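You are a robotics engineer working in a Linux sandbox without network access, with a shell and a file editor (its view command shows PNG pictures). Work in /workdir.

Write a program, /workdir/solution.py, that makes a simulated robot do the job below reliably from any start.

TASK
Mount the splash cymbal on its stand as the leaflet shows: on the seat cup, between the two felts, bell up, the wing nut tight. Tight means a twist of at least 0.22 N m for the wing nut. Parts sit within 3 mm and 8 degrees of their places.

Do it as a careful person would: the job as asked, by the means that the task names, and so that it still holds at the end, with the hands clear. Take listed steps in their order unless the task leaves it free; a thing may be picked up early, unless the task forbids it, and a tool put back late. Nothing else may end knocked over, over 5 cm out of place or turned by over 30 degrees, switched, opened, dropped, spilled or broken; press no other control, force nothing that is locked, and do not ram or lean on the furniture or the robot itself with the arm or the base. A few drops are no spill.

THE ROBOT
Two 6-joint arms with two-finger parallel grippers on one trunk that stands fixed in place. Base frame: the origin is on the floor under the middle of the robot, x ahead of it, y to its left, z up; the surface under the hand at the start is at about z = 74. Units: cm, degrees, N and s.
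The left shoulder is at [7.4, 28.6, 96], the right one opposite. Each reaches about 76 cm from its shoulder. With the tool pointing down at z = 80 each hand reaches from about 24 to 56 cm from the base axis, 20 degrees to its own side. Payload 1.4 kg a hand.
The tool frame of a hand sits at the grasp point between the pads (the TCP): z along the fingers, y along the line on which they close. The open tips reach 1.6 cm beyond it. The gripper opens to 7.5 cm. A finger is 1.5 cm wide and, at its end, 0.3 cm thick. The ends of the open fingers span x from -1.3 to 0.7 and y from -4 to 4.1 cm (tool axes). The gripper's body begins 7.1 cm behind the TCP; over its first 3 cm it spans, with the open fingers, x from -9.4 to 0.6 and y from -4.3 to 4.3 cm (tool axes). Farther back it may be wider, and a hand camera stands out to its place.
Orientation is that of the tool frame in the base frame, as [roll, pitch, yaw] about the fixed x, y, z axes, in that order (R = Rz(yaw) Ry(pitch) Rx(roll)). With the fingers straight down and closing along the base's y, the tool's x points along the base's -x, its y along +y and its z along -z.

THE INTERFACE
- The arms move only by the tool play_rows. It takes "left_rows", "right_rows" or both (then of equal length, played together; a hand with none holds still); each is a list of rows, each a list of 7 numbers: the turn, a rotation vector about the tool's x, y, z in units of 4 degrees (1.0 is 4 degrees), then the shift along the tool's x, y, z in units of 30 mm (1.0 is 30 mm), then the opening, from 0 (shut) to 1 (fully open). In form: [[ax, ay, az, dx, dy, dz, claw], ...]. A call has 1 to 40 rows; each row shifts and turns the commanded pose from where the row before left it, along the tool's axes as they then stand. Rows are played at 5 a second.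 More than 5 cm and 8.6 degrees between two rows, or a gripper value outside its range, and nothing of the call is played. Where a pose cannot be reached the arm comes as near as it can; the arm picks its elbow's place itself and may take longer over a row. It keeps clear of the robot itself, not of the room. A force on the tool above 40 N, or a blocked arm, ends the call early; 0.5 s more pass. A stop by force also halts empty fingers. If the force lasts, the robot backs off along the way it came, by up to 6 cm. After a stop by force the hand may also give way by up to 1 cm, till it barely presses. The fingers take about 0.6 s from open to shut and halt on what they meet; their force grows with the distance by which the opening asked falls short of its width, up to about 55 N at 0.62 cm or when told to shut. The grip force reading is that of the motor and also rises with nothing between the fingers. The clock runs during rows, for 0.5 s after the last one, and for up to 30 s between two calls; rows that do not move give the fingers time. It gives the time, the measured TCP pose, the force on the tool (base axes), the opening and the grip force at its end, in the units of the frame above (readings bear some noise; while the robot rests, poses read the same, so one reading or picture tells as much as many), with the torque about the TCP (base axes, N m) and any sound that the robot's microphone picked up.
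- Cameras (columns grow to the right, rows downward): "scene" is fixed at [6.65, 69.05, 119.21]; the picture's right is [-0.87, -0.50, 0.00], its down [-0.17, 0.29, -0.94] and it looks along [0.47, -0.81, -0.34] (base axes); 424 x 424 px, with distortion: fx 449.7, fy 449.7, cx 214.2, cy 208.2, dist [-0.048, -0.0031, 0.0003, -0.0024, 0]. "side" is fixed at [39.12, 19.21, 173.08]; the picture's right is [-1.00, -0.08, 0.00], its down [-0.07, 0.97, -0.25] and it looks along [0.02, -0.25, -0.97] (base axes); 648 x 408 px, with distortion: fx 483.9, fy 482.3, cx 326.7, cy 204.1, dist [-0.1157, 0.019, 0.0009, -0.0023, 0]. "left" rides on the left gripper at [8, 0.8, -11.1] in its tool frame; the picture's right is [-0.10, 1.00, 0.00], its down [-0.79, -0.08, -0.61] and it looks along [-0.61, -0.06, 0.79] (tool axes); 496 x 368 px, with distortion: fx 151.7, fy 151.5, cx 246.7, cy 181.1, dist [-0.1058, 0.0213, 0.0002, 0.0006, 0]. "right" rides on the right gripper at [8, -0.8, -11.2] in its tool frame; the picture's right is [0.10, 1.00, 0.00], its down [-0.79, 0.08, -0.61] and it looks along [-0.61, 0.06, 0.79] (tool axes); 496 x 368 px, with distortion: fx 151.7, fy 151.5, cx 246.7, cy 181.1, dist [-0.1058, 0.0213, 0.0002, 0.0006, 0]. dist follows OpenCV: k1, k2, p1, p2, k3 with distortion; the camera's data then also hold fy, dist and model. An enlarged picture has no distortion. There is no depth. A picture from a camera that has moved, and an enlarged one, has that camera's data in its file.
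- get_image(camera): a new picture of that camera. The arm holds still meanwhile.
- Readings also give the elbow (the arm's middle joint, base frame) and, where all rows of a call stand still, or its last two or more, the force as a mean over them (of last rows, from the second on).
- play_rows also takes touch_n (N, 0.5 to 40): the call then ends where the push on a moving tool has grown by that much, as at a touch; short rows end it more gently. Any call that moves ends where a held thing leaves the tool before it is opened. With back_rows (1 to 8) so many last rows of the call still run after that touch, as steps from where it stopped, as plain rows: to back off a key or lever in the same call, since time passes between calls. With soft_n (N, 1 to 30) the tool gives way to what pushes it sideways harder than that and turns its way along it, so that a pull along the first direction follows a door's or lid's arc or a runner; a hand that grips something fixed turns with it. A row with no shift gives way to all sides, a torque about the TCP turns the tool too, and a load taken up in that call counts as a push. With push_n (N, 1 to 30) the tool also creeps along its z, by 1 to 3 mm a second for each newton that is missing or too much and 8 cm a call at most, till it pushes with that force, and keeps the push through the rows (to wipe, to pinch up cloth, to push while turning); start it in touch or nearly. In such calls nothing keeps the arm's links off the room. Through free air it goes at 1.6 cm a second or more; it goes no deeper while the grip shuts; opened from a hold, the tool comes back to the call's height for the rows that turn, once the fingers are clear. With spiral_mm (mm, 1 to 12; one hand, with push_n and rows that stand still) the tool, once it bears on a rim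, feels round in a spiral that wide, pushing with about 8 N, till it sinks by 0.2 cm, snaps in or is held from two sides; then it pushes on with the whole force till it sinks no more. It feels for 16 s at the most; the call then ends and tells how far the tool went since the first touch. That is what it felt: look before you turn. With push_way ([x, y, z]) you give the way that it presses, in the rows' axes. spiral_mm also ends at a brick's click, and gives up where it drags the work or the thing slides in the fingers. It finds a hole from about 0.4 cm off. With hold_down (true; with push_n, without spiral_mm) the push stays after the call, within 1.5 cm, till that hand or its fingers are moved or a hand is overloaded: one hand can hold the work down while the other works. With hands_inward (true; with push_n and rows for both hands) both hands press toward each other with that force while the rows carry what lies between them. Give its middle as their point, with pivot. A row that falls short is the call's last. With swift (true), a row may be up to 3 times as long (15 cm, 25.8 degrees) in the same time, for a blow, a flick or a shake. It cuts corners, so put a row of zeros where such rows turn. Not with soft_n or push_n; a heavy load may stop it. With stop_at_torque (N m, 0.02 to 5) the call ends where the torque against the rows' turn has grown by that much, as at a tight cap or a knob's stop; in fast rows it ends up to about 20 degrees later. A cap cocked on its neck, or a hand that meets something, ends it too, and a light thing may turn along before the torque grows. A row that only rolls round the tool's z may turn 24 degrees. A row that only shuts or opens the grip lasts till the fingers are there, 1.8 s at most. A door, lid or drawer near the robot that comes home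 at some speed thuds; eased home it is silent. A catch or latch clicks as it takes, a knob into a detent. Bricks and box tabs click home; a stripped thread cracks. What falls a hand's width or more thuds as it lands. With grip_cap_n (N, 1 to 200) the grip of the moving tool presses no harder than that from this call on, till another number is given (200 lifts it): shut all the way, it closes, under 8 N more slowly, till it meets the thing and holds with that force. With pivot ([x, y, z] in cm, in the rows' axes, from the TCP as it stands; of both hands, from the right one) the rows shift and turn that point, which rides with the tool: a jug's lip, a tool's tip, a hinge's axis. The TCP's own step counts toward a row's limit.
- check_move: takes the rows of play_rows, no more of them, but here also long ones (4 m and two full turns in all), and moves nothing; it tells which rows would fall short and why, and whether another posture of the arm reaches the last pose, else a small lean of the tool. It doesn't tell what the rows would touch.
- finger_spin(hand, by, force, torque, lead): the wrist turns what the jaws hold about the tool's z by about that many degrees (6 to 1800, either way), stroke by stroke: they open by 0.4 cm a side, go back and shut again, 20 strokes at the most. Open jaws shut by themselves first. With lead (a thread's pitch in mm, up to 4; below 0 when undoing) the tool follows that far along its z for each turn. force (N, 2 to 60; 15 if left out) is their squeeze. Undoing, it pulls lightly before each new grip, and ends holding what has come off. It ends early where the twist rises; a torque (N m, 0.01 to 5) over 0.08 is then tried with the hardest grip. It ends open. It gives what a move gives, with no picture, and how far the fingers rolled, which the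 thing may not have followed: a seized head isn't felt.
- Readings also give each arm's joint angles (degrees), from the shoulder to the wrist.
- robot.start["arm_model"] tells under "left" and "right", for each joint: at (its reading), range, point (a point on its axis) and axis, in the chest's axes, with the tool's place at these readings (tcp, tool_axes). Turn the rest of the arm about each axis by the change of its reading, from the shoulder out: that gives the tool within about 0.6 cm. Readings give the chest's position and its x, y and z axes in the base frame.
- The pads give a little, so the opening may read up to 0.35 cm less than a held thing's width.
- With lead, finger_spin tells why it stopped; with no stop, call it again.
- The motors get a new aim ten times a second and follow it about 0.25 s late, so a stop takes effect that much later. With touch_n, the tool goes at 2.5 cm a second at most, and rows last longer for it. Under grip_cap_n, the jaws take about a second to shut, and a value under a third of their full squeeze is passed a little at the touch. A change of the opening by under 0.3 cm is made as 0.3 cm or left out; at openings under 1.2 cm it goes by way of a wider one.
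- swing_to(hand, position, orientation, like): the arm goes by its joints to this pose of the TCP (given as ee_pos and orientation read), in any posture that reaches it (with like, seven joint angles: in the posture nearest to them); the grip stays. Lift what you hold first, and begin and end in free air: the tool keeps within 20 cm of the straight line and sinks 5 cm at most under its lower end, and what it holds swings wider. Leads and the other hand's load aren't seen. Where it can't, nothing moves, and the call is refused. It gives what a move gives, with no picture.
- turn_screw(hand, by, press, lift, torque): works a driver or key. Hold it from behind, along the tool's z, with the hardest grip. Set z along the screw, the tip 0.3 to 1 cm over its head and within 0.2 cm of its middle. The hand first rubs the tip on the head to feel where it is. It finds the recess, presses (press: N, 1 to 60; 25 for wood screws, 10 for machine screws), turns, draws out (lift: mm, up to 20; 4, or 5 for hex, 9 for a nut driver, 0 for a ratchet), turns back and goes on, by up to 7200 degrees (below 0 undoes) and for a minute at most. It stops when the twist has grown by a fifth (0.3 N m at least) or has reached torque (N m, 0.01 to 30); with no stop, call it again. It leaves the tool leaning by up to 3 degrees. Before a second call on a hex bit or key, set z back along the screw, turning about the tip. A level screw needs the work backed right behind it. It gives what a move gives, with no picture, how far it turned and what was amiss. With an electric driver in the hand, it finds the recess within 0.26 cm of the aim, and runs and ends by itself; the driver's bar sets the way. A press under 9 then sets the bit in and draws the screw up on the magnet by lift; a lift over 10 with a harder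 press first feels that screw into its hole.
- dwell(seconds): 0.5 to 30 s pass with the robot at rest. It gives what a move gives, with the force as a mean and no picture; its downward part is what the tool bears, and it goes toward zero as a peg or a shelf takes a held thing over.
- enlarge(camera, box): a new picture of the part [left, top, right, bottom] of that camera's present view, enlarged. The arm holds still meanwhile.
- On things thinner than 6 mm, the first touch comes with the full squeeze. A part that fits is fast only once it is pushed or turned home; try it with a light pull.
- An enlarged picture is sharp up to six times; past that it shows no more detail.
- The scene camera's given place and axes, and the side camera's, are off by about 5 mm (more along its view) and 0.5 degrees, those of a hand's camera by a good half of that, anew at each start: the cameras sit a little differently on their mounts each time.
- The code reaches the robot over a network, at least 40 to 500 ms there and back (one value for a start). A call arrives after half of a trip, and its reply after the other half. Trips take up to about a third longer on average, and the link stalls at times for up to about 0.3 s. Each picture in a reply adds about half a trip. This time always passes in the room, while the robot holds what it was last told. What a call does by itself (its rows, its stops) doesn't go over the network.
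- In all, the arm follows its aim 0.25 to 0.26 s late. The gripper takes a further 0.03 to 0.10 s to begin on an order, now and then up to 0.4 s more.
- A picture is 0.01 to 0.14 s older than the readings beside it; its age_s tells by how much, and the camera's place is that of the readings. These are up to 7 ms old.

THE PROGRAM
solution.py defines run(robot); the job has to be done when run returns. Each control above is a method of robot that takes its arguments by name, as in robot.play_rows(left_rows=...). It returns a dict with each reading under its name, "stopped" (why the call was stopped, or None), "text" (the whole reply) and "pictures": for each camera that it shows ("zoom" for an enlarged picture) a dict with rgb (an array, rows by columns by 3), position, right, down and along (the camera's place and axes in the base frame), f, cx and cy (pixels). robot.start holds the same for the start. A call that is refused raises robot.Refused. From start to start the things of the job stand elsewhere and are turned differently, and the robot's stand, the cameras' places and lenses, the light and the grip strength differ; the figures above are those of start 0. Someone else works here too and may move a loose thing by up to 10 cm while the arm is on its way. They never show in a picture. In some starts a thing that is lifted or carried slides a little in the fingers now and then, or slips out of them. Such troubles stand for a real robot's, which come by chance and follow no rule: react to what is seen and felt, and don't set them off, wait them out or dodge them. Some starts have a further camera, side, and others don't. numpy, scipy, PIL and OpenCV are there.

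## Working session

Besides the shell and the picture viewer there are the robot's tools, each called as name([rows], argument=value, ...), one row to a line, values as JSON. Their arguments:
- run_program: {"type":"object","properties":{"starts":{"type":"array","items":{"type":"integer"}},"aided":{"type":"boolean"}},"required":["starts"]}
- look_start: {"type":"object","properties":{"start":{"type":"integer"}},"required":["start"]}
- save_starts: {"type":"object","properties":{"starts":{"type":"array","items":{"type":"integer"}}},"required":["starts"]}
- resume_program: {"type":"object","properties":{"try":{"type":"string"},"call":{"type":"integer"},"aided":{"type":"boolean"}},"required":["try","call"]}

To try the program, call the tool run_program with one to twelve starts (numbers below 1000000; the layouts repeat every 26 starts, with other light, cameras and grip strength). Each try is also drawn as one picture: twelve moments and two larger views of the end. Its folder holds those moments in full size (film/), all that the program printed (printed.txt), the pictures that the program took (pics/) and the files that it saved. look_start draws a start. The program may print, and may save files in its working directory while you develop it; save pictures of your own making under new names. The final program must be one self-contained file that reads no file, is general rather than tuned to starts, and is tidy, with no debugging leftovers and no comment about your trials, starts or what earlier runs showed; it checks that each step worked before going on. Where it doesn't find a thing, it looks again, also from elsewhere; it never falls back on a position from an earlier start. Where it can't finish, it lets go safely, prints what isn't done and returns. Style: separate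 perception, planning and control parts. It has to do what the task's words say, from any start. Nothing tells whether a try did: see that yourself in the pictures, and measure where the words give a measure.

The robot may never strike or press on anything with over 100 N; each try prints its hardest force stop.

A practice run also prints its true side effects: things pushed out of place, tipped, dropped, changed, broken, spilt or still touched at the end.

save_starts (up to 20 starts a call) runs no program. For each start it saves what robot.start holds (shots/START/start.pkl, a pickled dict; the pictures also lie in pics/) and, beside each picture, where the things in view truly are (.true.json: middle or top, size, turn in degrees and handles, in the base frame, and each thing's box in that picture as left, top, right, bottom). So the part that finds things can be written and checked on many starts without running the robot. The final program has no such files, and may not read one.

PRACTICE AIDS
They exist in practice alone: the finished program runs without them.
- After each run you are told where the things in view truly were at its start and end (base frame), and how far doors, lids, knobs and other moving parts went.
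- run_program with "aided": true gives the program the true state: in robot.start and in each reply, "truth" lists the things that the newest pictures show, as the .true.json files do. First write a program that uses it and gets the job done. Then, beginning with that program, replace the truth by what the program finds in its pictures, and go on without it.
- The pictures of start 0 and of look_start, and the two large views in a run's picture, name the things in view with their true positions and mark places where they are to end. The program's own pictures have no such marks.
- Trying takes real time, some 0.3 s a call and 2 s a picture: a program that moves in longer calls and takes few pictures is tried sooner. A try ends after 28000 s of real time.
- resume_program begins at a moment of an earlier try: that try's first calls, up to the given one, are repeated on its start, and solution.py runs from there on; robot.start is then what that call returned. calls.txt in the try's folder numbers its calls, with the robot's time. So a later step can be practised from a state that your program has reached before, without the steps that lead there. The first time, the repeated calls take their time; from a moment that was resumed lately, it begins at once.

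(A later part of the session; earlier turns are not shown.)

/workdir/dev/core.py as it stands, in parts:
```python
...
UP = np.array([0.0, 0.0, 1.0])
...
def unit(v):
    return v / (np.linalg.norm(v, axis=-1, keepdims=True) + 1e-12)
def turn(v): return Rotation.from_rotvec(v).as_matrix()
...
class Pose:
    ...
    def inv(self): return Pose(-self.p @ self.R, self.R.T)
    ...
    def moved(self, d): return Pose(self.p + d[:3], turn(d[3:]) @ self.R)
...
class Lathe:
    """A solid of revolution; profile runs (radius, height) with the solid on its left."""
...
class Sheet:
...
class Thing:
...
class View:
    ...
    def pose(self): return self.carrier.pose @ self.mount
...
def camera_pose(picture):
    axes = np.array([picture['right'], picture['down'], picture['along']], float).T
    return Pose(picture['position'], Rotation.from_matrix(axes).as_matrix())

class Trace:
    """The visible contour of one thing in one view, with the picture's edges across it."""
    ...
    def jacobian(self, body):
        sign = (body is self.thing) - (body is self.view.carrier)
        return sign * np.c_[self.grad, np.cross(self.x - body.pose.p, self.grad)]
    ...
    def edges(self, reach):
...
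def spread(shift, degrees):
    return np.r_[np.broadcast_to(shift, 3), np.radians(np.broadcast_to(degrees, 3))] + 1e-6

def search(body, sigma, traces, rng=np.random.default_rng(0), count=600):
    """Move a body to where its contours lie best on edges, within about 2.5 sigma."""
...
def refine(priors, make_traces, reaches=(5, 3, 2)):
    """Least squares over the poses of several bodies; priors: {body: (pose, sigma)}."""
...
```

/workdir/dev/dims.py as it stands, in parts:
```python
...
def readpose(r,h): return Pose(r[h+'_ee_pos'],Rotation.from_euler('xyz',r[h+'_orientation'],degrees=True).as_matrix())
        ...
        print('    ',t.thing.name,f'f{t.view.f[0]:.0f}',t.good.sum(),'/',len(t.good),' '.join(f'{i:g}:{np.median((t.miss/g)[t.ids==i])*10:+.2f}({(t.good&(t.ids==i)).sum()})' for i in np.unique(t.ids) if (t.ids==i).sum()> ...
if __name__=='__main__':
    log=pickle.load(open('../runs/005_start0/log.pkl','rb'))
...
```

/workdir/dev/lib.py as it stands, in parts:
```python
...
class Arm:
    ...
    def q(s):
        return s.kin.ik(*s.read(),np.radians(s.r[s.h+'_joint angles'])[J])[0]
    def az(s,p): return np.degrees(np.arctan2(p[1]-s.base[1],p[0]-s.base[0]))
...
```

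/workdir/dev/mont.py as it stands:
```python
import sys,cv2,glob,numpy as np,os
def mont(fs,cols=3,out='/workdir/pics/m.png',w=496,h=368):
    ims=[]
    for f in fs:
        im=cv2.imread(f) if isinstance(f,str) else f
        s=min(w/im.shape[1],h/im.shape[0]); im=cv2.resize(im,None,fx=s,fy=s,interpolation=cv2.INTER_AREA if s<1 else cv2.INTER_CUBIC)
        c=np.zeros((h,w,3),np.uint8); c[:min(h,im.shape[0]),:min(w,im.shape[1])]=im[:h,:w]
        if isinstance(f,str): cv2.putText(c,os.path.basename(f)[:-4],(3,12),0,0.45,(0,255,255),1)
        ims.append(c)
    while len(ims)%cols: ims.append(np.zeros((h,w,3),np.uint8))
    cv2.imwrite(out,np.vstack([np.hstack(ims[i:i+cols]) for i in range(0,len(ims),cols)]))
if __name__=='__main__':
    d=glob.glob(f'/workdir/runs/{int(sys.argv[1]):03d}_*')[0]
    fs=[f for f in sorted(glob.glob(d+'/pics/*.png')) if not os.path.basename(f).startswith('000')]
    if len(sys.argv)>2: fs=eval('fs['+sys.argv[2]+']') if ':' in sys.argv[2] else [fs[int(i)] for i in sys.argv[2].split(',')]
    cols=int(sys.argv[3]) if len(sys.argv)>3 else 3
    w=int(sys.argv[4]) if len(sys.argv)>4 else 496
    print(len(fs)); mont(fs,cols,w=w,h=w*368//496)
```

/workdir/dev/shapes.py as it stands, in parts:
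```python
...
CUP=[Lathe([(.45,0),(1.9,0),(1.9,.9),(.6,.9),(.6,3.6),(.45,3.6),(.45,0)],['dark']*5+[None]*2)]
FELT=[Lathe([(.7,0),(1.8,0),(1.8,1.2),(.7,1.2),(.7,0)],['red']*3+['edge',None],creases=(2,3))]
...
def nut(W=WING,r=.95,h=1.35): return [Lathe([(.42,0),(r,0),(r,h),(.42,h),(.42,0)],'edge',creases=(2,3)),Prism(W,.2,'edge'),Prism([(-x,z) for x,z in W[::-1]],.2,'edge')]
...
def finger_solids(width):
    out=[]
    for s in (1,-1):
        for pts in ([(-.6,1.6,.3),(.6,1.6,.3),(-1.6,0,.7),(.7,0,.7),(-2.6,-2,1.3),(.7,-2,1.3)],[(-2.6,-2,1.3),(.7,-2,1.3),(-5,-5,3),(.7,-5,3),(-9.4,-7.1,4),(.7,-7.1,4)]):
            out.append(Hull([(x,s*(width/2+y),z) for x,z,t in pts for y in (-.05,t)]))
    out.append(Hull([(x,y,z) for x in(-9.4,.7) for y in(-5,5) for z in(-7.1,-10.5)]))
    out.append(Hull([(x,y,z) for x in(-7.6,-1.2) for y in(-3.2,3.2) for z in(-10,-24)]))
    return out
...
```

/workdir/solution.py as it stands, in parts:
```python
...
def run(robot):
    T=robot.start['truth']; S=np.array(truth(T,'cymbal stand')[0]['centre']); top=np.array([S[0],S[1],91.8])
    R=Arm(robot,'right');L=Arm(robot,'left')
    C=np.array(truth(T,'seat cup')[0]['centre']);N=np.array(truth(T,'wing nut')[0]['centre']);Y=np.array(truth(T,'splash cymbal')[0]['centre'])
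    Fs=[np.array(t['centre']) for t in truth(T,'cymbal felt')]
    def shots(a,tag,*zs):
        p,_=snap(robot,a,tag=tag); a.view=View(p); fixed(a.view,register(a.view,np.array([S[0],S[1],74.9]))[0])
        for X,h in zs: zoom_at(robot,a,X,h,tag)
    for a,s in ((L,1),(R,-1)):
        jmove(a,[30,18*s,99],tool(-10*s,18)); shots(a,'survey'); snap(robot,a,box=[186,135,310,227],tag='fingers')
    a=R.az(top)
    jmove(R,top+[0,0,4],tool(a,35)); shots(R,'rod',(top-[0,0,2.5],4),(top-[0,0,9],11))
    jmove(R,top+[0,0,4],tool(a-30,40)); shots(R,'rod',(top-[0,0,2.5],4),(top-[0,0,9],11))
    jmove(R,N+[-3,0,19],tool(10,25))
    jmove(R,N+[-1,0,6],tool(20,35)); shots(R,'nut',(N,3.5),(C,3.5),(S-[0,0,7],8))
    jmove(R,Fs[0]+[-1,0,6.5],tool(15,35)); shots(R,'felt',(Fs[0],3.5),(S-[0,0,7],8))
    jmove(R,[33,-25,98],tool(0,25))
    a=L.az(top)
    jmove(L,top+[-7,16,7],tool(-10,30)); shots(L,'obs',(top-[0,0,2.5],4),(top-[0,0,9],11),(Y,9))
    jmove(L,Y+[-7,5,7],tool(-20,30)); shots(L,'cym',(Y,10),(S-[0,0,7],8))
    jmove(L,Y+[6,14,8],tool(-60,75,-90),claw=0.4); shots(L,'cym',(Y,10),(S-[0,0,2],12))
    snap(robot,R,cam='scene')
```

```bash
cd /workdir/dev; cat > ba2.py <<'EOF'
import os; os.environ['OMP_NUM_THREADS']='1'; os.environ['OPENBLAS_NUM_THREADS']='1'
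from dims import *
import core,json
core.GAMMA=float(sys.argv[1])
def run(s):
    log=pickle.load(open(f'../runs/006_start{s}/log.pkl','rb'))
    T=json.load(open(f'../shots/{s}/pics/000_side.true.json'))['things']
    def at(n,z): return [Pose([*t['centre'][:2],z],turn(UP*np.radians(t['yaw']))) for t in T if t['name']==n]
    stand_s=Lathe([(0,.1),(6,.1),(6,1.1),(1.8,1.6),(1.0,2.7),(.75,2.7),(.75,11.3),(1.1,11.3),(1.1,12.2),(.37,12.2),(.37,16.8),(.3,16.9),(0,16.9)],
       [None,'dark','dark',None,None,'edge','edge','edge','edge','edge','edge','edge',None],creases=(8,))
    cym_s=Lathe([(.65,1.2),(1.95,1.2),(2.65,.62),(7.59,0),(7.6,.1),(2.7,.72),(2,1.3),(.65,1.3),(.65,1.2)],[None,None,None,'brass','brass',None,None,None,None])
    sheet=Sheet(10.66,27.66); S=at('cymbal stand',74.9)[0].p
    import copy
    W=[(.9,.3),(2,.78),(2.27,1.93),(1.62,2.37),(.8,1.38)]; Nn=nut(W); F=copy.deepcopy(FELT)
    board=Thing([sheet],Pose(S),'board');stand=Thing([stand_s],Pose(S),'stand');cym=Thing([cym_s],at('splash cymbal',79.7)[0],'cym')
    nt=Thing([Nn[0]],at('wing nut',74.9)[0],'nut');wings=Thing(Nn[1:],nt.pose)
    cup=Thing(copy.deepcopy(CUP),at('seat cup',74.9)[0],'cup');felts=[Thing(F,p,'felt') for p in at('cymbal felt',74.9)]
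    things=[board,stand,cym,cup]+([nt] if s not in(2,8,10) else [])+felts
    groups=[]
    for i,e in enumerate(log):
        if e['cam'] not in('left','right'): continue
        if e['box'] is None:
            rp=readpose(e['r'],e['cam']); hand=Thing(finger_solids(e['r'][e['cam']+'_width']),rp); mount=rp.inv()@camera_pose(e['pic']); v=View(e['pic'],hand,mount)
            mk=lambda:[Trace(v,t,[hand,stand,cym]) for t in (board,stand,cup,*felts)]
            sg=spread(.7,3); search(hand,sg,mk()); refine({hand:(rp,sg)},mk); groups.append((hand,[v],rp,e))
        elif e['tag'] not in('fingers',): groups[-1][1].append(View(e['pic'],hand,mount))
    keys=[('board',0),('board',1),('board',2)]+[(t.name,i,k) for t in things[1:-1] for i in range(len(t.solids[0].profile)) for k in (0,1)]
    N=6*len(groups); n=N+len(keys); cum=np.zeros(len(keys))
    for reach in (8,5,3,3,2,2):
        rows=[];D=[];W=[];TR=[]
        for gi,(hand,views,_,_) in enumerate(groups):
            for v in views:
                for t in things:
                    if t is nt and v.f[0]<500: continue
                    tr=Trace(v,t,[hand,wings]+[o for o in things if o is not t])
                    if not len(tr.x): continue
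                    d,w=tr.edges(reach if v.f[0]>200 else min(reach,3)); Jm=np.zeros((len(d),n)); Jm[:,6*gi:6*gi+6]=tr.jacobian(hand)
                    loc=tr.x-t.pose.p
                    if t is board:
                        for k in (0,1): Jm[:,N+k]=(tr.ids%2==k)*tr.grad[:,k]*np.sign(loc[:,k])
                        Jm[:,N+2]=tr.grad[:,2]
                    else:
                        gr=(unit(loc[:,:2])*tr.grad[:,:2]).sum(1)
                        for j,i in enumerate(tr.ids):
                            if i%1==.5:
                                for a in (int(i),int(i)+1): Jm[j,N+keys.index((t.name,a,0))]=gr[j]/2
                            else:
                                c=N+keys.index((t.name,int(i),0)); Jm[j,c]=gr[j]; Jm[j,c+1]=tr.grad[j,2]
                    rows.append(Jm);D.append(d);W.append(w);TR.append(tr)
        Jm=np.vstack(rows);d=np.concatenate(D);w0=np.concatenate(W)
        st=np.r_[np.tile(spread(1,2),len(groups))**-2,np.full(len(keys),.03**-2)]; x=np.zeros(n); off=np.r_[np.zeros(N),cum]
        for wd in np.geomspace(reach,max(.8,reach/3),6):
            w=w0/(1+((d-Jm@x)/wd)**2)**2; x=np.linalg.solve(Jm.T@(w[:,None]*Jm)+np.diag(st),Jm.T@(w*d)-st*off)
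        for gi,g in enumerate(groups): g[0].pose=g[0].pose.moved(x[6*gi:6*gi+6])
        cum+=x[N:]; sheet.half[:2]+=x[N:N+2]; board.pose=board.pose.moved(np.r_[0,0,x[N+2],0,0,0])
        for k,dx in zip(keys[3:],x[N+3:]):
            t=[t for t in things if t.name==k[0]][0]; t.solids[0].profile[k[1],k[2]]+=dx
    res={}
    for tr,m in zip(TR,np.split(d-Jm@x,np.cumsum([len(t.x) for t in TR]))):
        res.setdefault((tr.thing.name,tr.view.f[0]>200),[]).append(m)
    out={t.name:t.solids[0].profile for t in things[1:]}; out['board']=np.array([[*sheet.half[:2]],[board.pose.p[2],0]])
    return out,{k:np.concatenate(v) for k,v in res.items()},[(e['cam'],e['tag'],rp,h.pose,e['r'][e['cam']+'_joint angles']) for h,_,rp,e in groups]
if __name__=='__main__':
    from multiprocessing import Pool
    R=Pool(2).map(run,range(12)); pickle.dump(R,open(f'/tmp/ba{sys.argv[1]}.pkl','wb'))
    for k in ('board','stand','cym','cup','felt','nut'):
        a=np.array([r[0][k] for r in R if k in r[0]]); m,sd=np.median(a,0),a.std(0)
        print(k,' '.join(f'{i}:({m[i,0]:.3f},{m[i,1]:.3f})±({sd[i,0]*10:.2f},{sd[i,1]*10:.2f})mm' for i in range(len(m)) if sd[i].max()>1e-4))
    for k in sorted(R[0][1]):
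        m=np.concatenate([r[1].get(k,[]) for r in R]); print(k,f'med {np.median(m):+.2f} mad {np.median(abs(m)):.2f} inl {(abs(m)<1).mean():.2f}',end=' | ')
EOF
time python3 ba2.py 1.0; echo; python3 ba2.py 2.2
```

```text
board 0:(10.635,27.615)±(0.07,0.06)mm 1:(74.868,0.000)±(0.06,0.00)mm
stand 1:(5.955,0.156)±(0.07,0.41)mm 2:(5.941,1.140)±(0.06,0.05)mm 5:(0.794,2.700)±(0.02,0.00)mm 6:(0.794,11.300)±(0.02,0.00)mm 7:(1.133,11.316)±(0.05,0.15)mm 8:(1.137,12.140)±(0.43,0.29)mm 9:(0.398,12.200)±(0.09,0.00)mm 10:(0.383,16.794)±(0.04,0.05)mm 11:(0.302,16.913)±(0.06,0.12)mm
cym 3:(7.574,-0.007)±(0.06,0.10)mm 4:(7.595,0.145)±(0.04,0.08)mm
cup 1:(1.884,0.030)±(0.03,0.08)mm 2:(1.875,0.883)±(0.06,0.06)mm 3:(0.621,0.900)±(0.09,0.00)mm 4:(0.582,3.583)±(0.05,0.33)mm
felt 1:(1.778,0.024)±(0.05,0.06)mm 2:(1.788,1.184)±(0.09,0.06)mm 3:(0.662,1.129)±(0.07,0.07)mm
nut 1:(0.945,0.040)±(0.08,0.26)mm 2:(0.950,1.373)±(0.14,0.14)mm 3:(0.425,1.342)±(0.04,0.07)mm
('board', np.False_) med -0.22 mad 0.33 inl 0.94 | ('board', np.True_) med -0.01 mad 0.10 inl 0.97 | ('cup', np.False_) med -0.32 mad 0.42 inl 0.85 | ('cup', np.True_) med -0.02 mad 0.21 inl 0.88 | ('cym', np.False_) med -0.12 mad 0.37 inl 0.95 | ('cym', np.True_) med +0.00 mad 0.16 inl 0.96 | ('felt', np.False_) med -0.05 mad 0.34 inl 0.88 | ('felt', np.True_) med +0.01 mad 0.26 inl 0.93 | ('nut', np.True_) med -0.01 mad 0.16 inl 0.91 | ('stand', np.False_) med -0.21 mad 0.47 inl 0.84 | ('stand', np.True_) med -0.01 mad 0.32 inl 0.85 | 
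board 0:(10.640,27.617)±(0.07,0.05)mm 1:(74.873,0.000)±(0.07,0.00)mm
stand 1:(5.971,0.152)±(0.12,0.40)mm 2:(5.942,1.145)±(0.07,0.05)mm 5:(0.795,2.700)±(0.02,0.00)mm 6:(0.795,11.300)±(0.02,0.00)mm 7:(1.136,11.321)±(0.04,0.17)mm 8:(1.139,12.141)±(0.46,0.33)mm 9:(0.401,12.200)±(0.05,0.00)mm 10:(0.387,16.792)±(0.03,0.04)mm 11:(0.303,16.912)±(0.07,0.13)mm
cym 3:(7.571,-0.011)±(0.06,0.07)mm 4:(7.599,0.150)±(0.03,0.09)mm
cup 1:(1.888,0.026)±(0.03,0.10)mm 2:(1.883,0.887)±(0.07,0.07)mm 3:(0.632,0.900)±(0.10,0.00)mm 4:(0.588,3.585)±(0.06,0.31)mm
felt 1:(1.778,0.016)±(0.05,0.07)mm 2:(1.787,1.188)±(0.10,0.06)mm 3:(0.673,1.126)±(0.05,0.08)mm
nut 1:(0.943,0.036)±(0.07,0.33)mm 2:(0.945,1.373)±(0.03,0.09)mm 3:(0.431,1.340)±(0.03,0.09)mm
('board', np.False_) med -0.19 mad 0.30 inl 0.96 | ('board', np.True_) med -0.00 mad 0.10 inl 0.98 | ('cup', np.False_) med -0.12 mad 0.37 inl 0.90 | ('cup', np.True_) med -0.01 mad 0.22 inl 0.89 | ('cym', np.False_) med -0.08 mad 0.34 inl 0.95 | ('cym', np.True_) med +0.01 mad 0.16 inl 0.94 | ('felt', np.False_) med -0.04 mad 0.36 inl 0.88 | ('felt', np.True_) med -0.01 mad 0.26 inl 0.94 | ('nut', np.True_) med -0.02 mad 0.18 inl 0.90 | ('stand', np.False_) med -0.11 mad 0.42 inl 0.85 | ('stand', np.True_) med -0.00 mad 0.30 inl 0.84 | 
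real	0m17.643s
user	0m34.420s
sys	0m0.216s
```

```bash
cd /workdir; ls -la . dev runs | head -100; cat solution.py; cat dev/kin.py
```

```text
.:
total 32
drwxr-xr-x  7 agent agent 4096 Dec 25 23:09 .
drwxr-xr-x 22 root  root  4096 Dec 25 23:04 ..
drwxr-xr-x  3 agent agent 4096 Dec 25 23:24 dev
drwxr-xr-x  2 agent agent 4096 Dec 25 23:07 pics
drwxr-xr-x 18 agent agent 4096 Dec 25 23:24 runs
drwxr-xr-x 15 agent agent 4096 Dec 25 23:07 shots
-rw-r--r--  1 agent agent 1830 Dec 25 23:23 solution.py
drwxr-xr-x  3 agent agent 4096 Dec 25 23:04 start0

dev:
total 76
drwxr-xr-x 3 agent agent  4096 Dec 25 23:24 .
drwxr-xr-x 7 agent agent  4096 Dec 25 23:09 ..
drwxr-xr-x 2 agent agent  4096 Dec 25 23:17 __pycache__
-rw-r--r-- 1 agent agent  5167 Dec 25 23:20 ba.py
-rw-r--r-- 1 agent agent  5109 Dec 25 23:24 ba2.py
-rw-r--r-- 1 agent agent 14372 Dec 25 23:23 core.py
-rw-r--r-- 1 agent agent  2067 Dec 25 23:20 dims.py
-rw-r--r-- 1 agent agent  1774 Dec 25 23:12 kin.py
-rw-r--r-- 1 agent agent  3992 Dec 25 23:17 lib.py
-rw-r--r-- 1 agent agent  1143 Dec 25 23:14 mont.py
-rw-r--r-- 1 agent agent  1765 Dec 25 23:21 reach.py
-rw-r--r-- 1 agent agent  2018 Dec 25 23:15 reg0.py
-rw-r--r-- 1 agent agent  1568 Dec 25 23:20 shapes.py
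-rw-r--r-- 1 agent agent  1512 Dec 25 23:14 vis.py

runs:
total 72
drwxr-xr-x 18 agent agent 4096 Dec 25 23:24 .
drwxr-xr-x  7 agent agent 4096 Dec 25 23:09 ..
drwxr-xr-x  4 agent agent 4096 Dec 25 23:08 002_start1
drwxr-xr-x  4 agent agent 4096 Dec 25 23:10 003_start1
drwxr-xr-x  4 agent agent 4096 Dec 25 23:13 004_start1
drwxr-xr-x  4 agent agent 4096 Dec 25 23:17 005_start0
drwxr-xr-x  4 agent agent 4096 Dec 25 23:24 006_start0
drwxr-xr-x  4 agent agent 4096 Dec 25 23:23 006_start1
drwxr-xr-x  4 agent agent 4096 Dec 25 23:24 006_start10
drwxr-xr-x  4 agent agent 4096 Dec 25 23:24 006_start11
drwxr-xr-x  4 agent agent 4096 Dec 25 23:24 006_start2
drwxr-xr-x  4 agent agent 4096 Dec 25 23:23 006_start3
drwxr-xr-x  4 agent agent 4096 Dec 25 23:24 006_start4
drwxr-xr-x  4 agent agent 4096 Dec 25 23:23 006_start5
drwxr-xr-x  4 agent agent 4096 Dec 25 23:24 006_start6
drwxr-xr-x  4 agent agent 4096 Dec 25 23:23 006_start7
drwxr-xr-x  4 agent agent 4096 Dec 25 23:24 006_start8
drwxr-xr-x  4 agent agent 4096 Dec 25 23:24 006_start9
import sys; sys.path.insert(0,'/workdir/dev')
from lib import *
def jmove(arm,p,R,claw=None):
    q0,_=arm.kin.ik(arm.p,arm.R,arm.q()); q1,e=arm.kin.ik(np.array(p,float),R,q0)
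    if e>.01: print('unreach',p,e); return
    n=int(max(np.degrees(abs(q1-q0).max())/4,np.linalg.norm(p-arm.p)/2))+2
    arm.path([arm.kin.fk(q0+(q1-q0)*s) for s in np.linspace(0,1,n+1)[1:]],claw=claw,n=1)
def run(robot):
    T=robot.start['truth']; S=np.array(truth(T,'cymbal stand')[0]['centre']); top=np.array([S[0],S[1],91.8])
    R=Arm(robot,'right');L=Arm(robot,'left')
    C=np.array(truth(T,'seat cup')[0]['centre']);N=np.array(truth(T,'wing nut')[0]['centre']);Y=np.array(truth(T,'splash cymbal')[0]['centre'])
    Fs=[np.array(t['centre']) for t in truth(T,'cymbal felt')]
    def shots(a,tag,*zs):
        p,_=snap(robot,a,tag=tag); a.view=View(p); fixed(a.view,register(a.view,np.array([S[0],S[1],74.9]))[0])
        for X,h in zs: zoom_at(robot,a,X,h,tag)
    for a,s in ((L,1),(R,-1)):
        jmove(a,[30,18*s,99],tool(-10*s,18)); shots(a,'survey'); snap(robot,a,box=[186,135,310,227],tag='fingers')
    a=R.az(top)
    jmove(R,top+[0,0,4],tool(a,35)); shots(R,'rod',(top-[0,0,2.5],4),(top-[0,0,9],11))
    jmove(R,top+[0,0,4],tool(a-30,40)); shots(R,'rod',(top-[0,0,2.5],4),(top-[0,0,9],11))
    jmove(R,N+[-3,0,19],tool(10,25))
    jmove(R,N+[-1,0,6],tool(20,35)); shots(R,'nut',(N,3.5),(C,3.5),(S-[0,0,7],8))
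    jmove(R,Fs[0]+[-1,0,6.5],tool(15,35)); shots(R,'felt',(Fs[0],3.5),(S-[0,0,7],8))
    jmove(R,[33,-25,98],tool(0,25))
    a=L.az(top)
    jmove(L,top+[-7,16,7],tool(-10,30)); shots(L,'obs',(top-[0,0,2.5],4),(top-[0,0,9],11),(Y,9))
    jmove(L,Y+[-7,5,7],tool(-20,30)); shots(L,'cym',(Y,10),(S-[0,0,7],8))
    jmove(L,Y+[6,14,8],tool(-60,75,-90),claw=0.4); shots(L,'cym',(Y,10),(S-[0,0,2],12))
    snap(robot,R,cam='scene')
import numpy as np
from scipy.spatial.transform import Rotation as Rot
def rotv(v): return Rot.from_rotvec(v).as_matrix()
def logR(R): return Rot.from_matrix(R).as_rotvec()
J=[0,1,3,4,5,6]
class Kin:
    def __init__(s,start,hand):
        m=start['arm_model'][hand]
        c=np.array(start['chest position']); A=np.array(start['chest axes']).T
        s.q0=np.radians(m['at'])[J]; s.lim=np.radians(m['range'])[J]
        s.pt=np.array(m['point'])[J]@A.T+c; ax=np.array(m['axis'])[J]@A.T; s.ax=ax/np.linalg.norm(ax,axis=1)[:,None]
        s.p0=A@np.array(m['tcp'])+c; s.R0=Rot.from_matrix(A@np.array(m['tool_axes']).T).as_matrix()
    def fk(s,q,jac=False):
        R=np.eye(3);t=np.zeros(3);P=[];W=[]
        for i in range(6):
            P.append(R@s.pt[i]+t);W.append(R@s.ax[i])
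            Ri=rotv(s.ax[i]*(q[i]-s.q0[i]))
            t=t+R@(s.pt[i]-Ri@s.pt[i]);R=R@Ri
        p=R@s.p0+t;R=R@s.R0
        if jac:
            W=np.array(W);return p,R,np.vstack([np.cross(W,p-np.array(P)).T,W.T])
        return p,R
    def ik(s,p,R,q=None):
        q=s.q0.copy() if q is None else q.copy()
        w=np.array([1,1,1,20,20,20.])
        for it in range(80):
            pp,RR,Jm=s.fk(q,True)
            e=np.r_[p-pp,logR(R@RR.T)]*w
            if np.linalg.norm(e)<1e-4: break
            Jw=Jm*w[:,None]
            dq=np.linalg.solve(Jw.T@Jw+0.05*np.eye(6),Jw.T@e)
            dq*=min(1,0.3/np.abs(dq).max())
            q=np.clip(q+dq,s.lim[:,0],s.lim[:,1])
        return q,np.linalg.norm(e)
def tool(az,tilt,roll=0):
    """fingers lean by tilt from straight down toward azimuth az"""
    return Rot.from_euler('z',az,degrees=True).as_matrix()@Rot.from_euler('y',-tilt,degrees=True).as_matrix()@np.diag([-1.,1,-1])@Rot.from_euler('z',roll,degrees=True).as_matrix()
```

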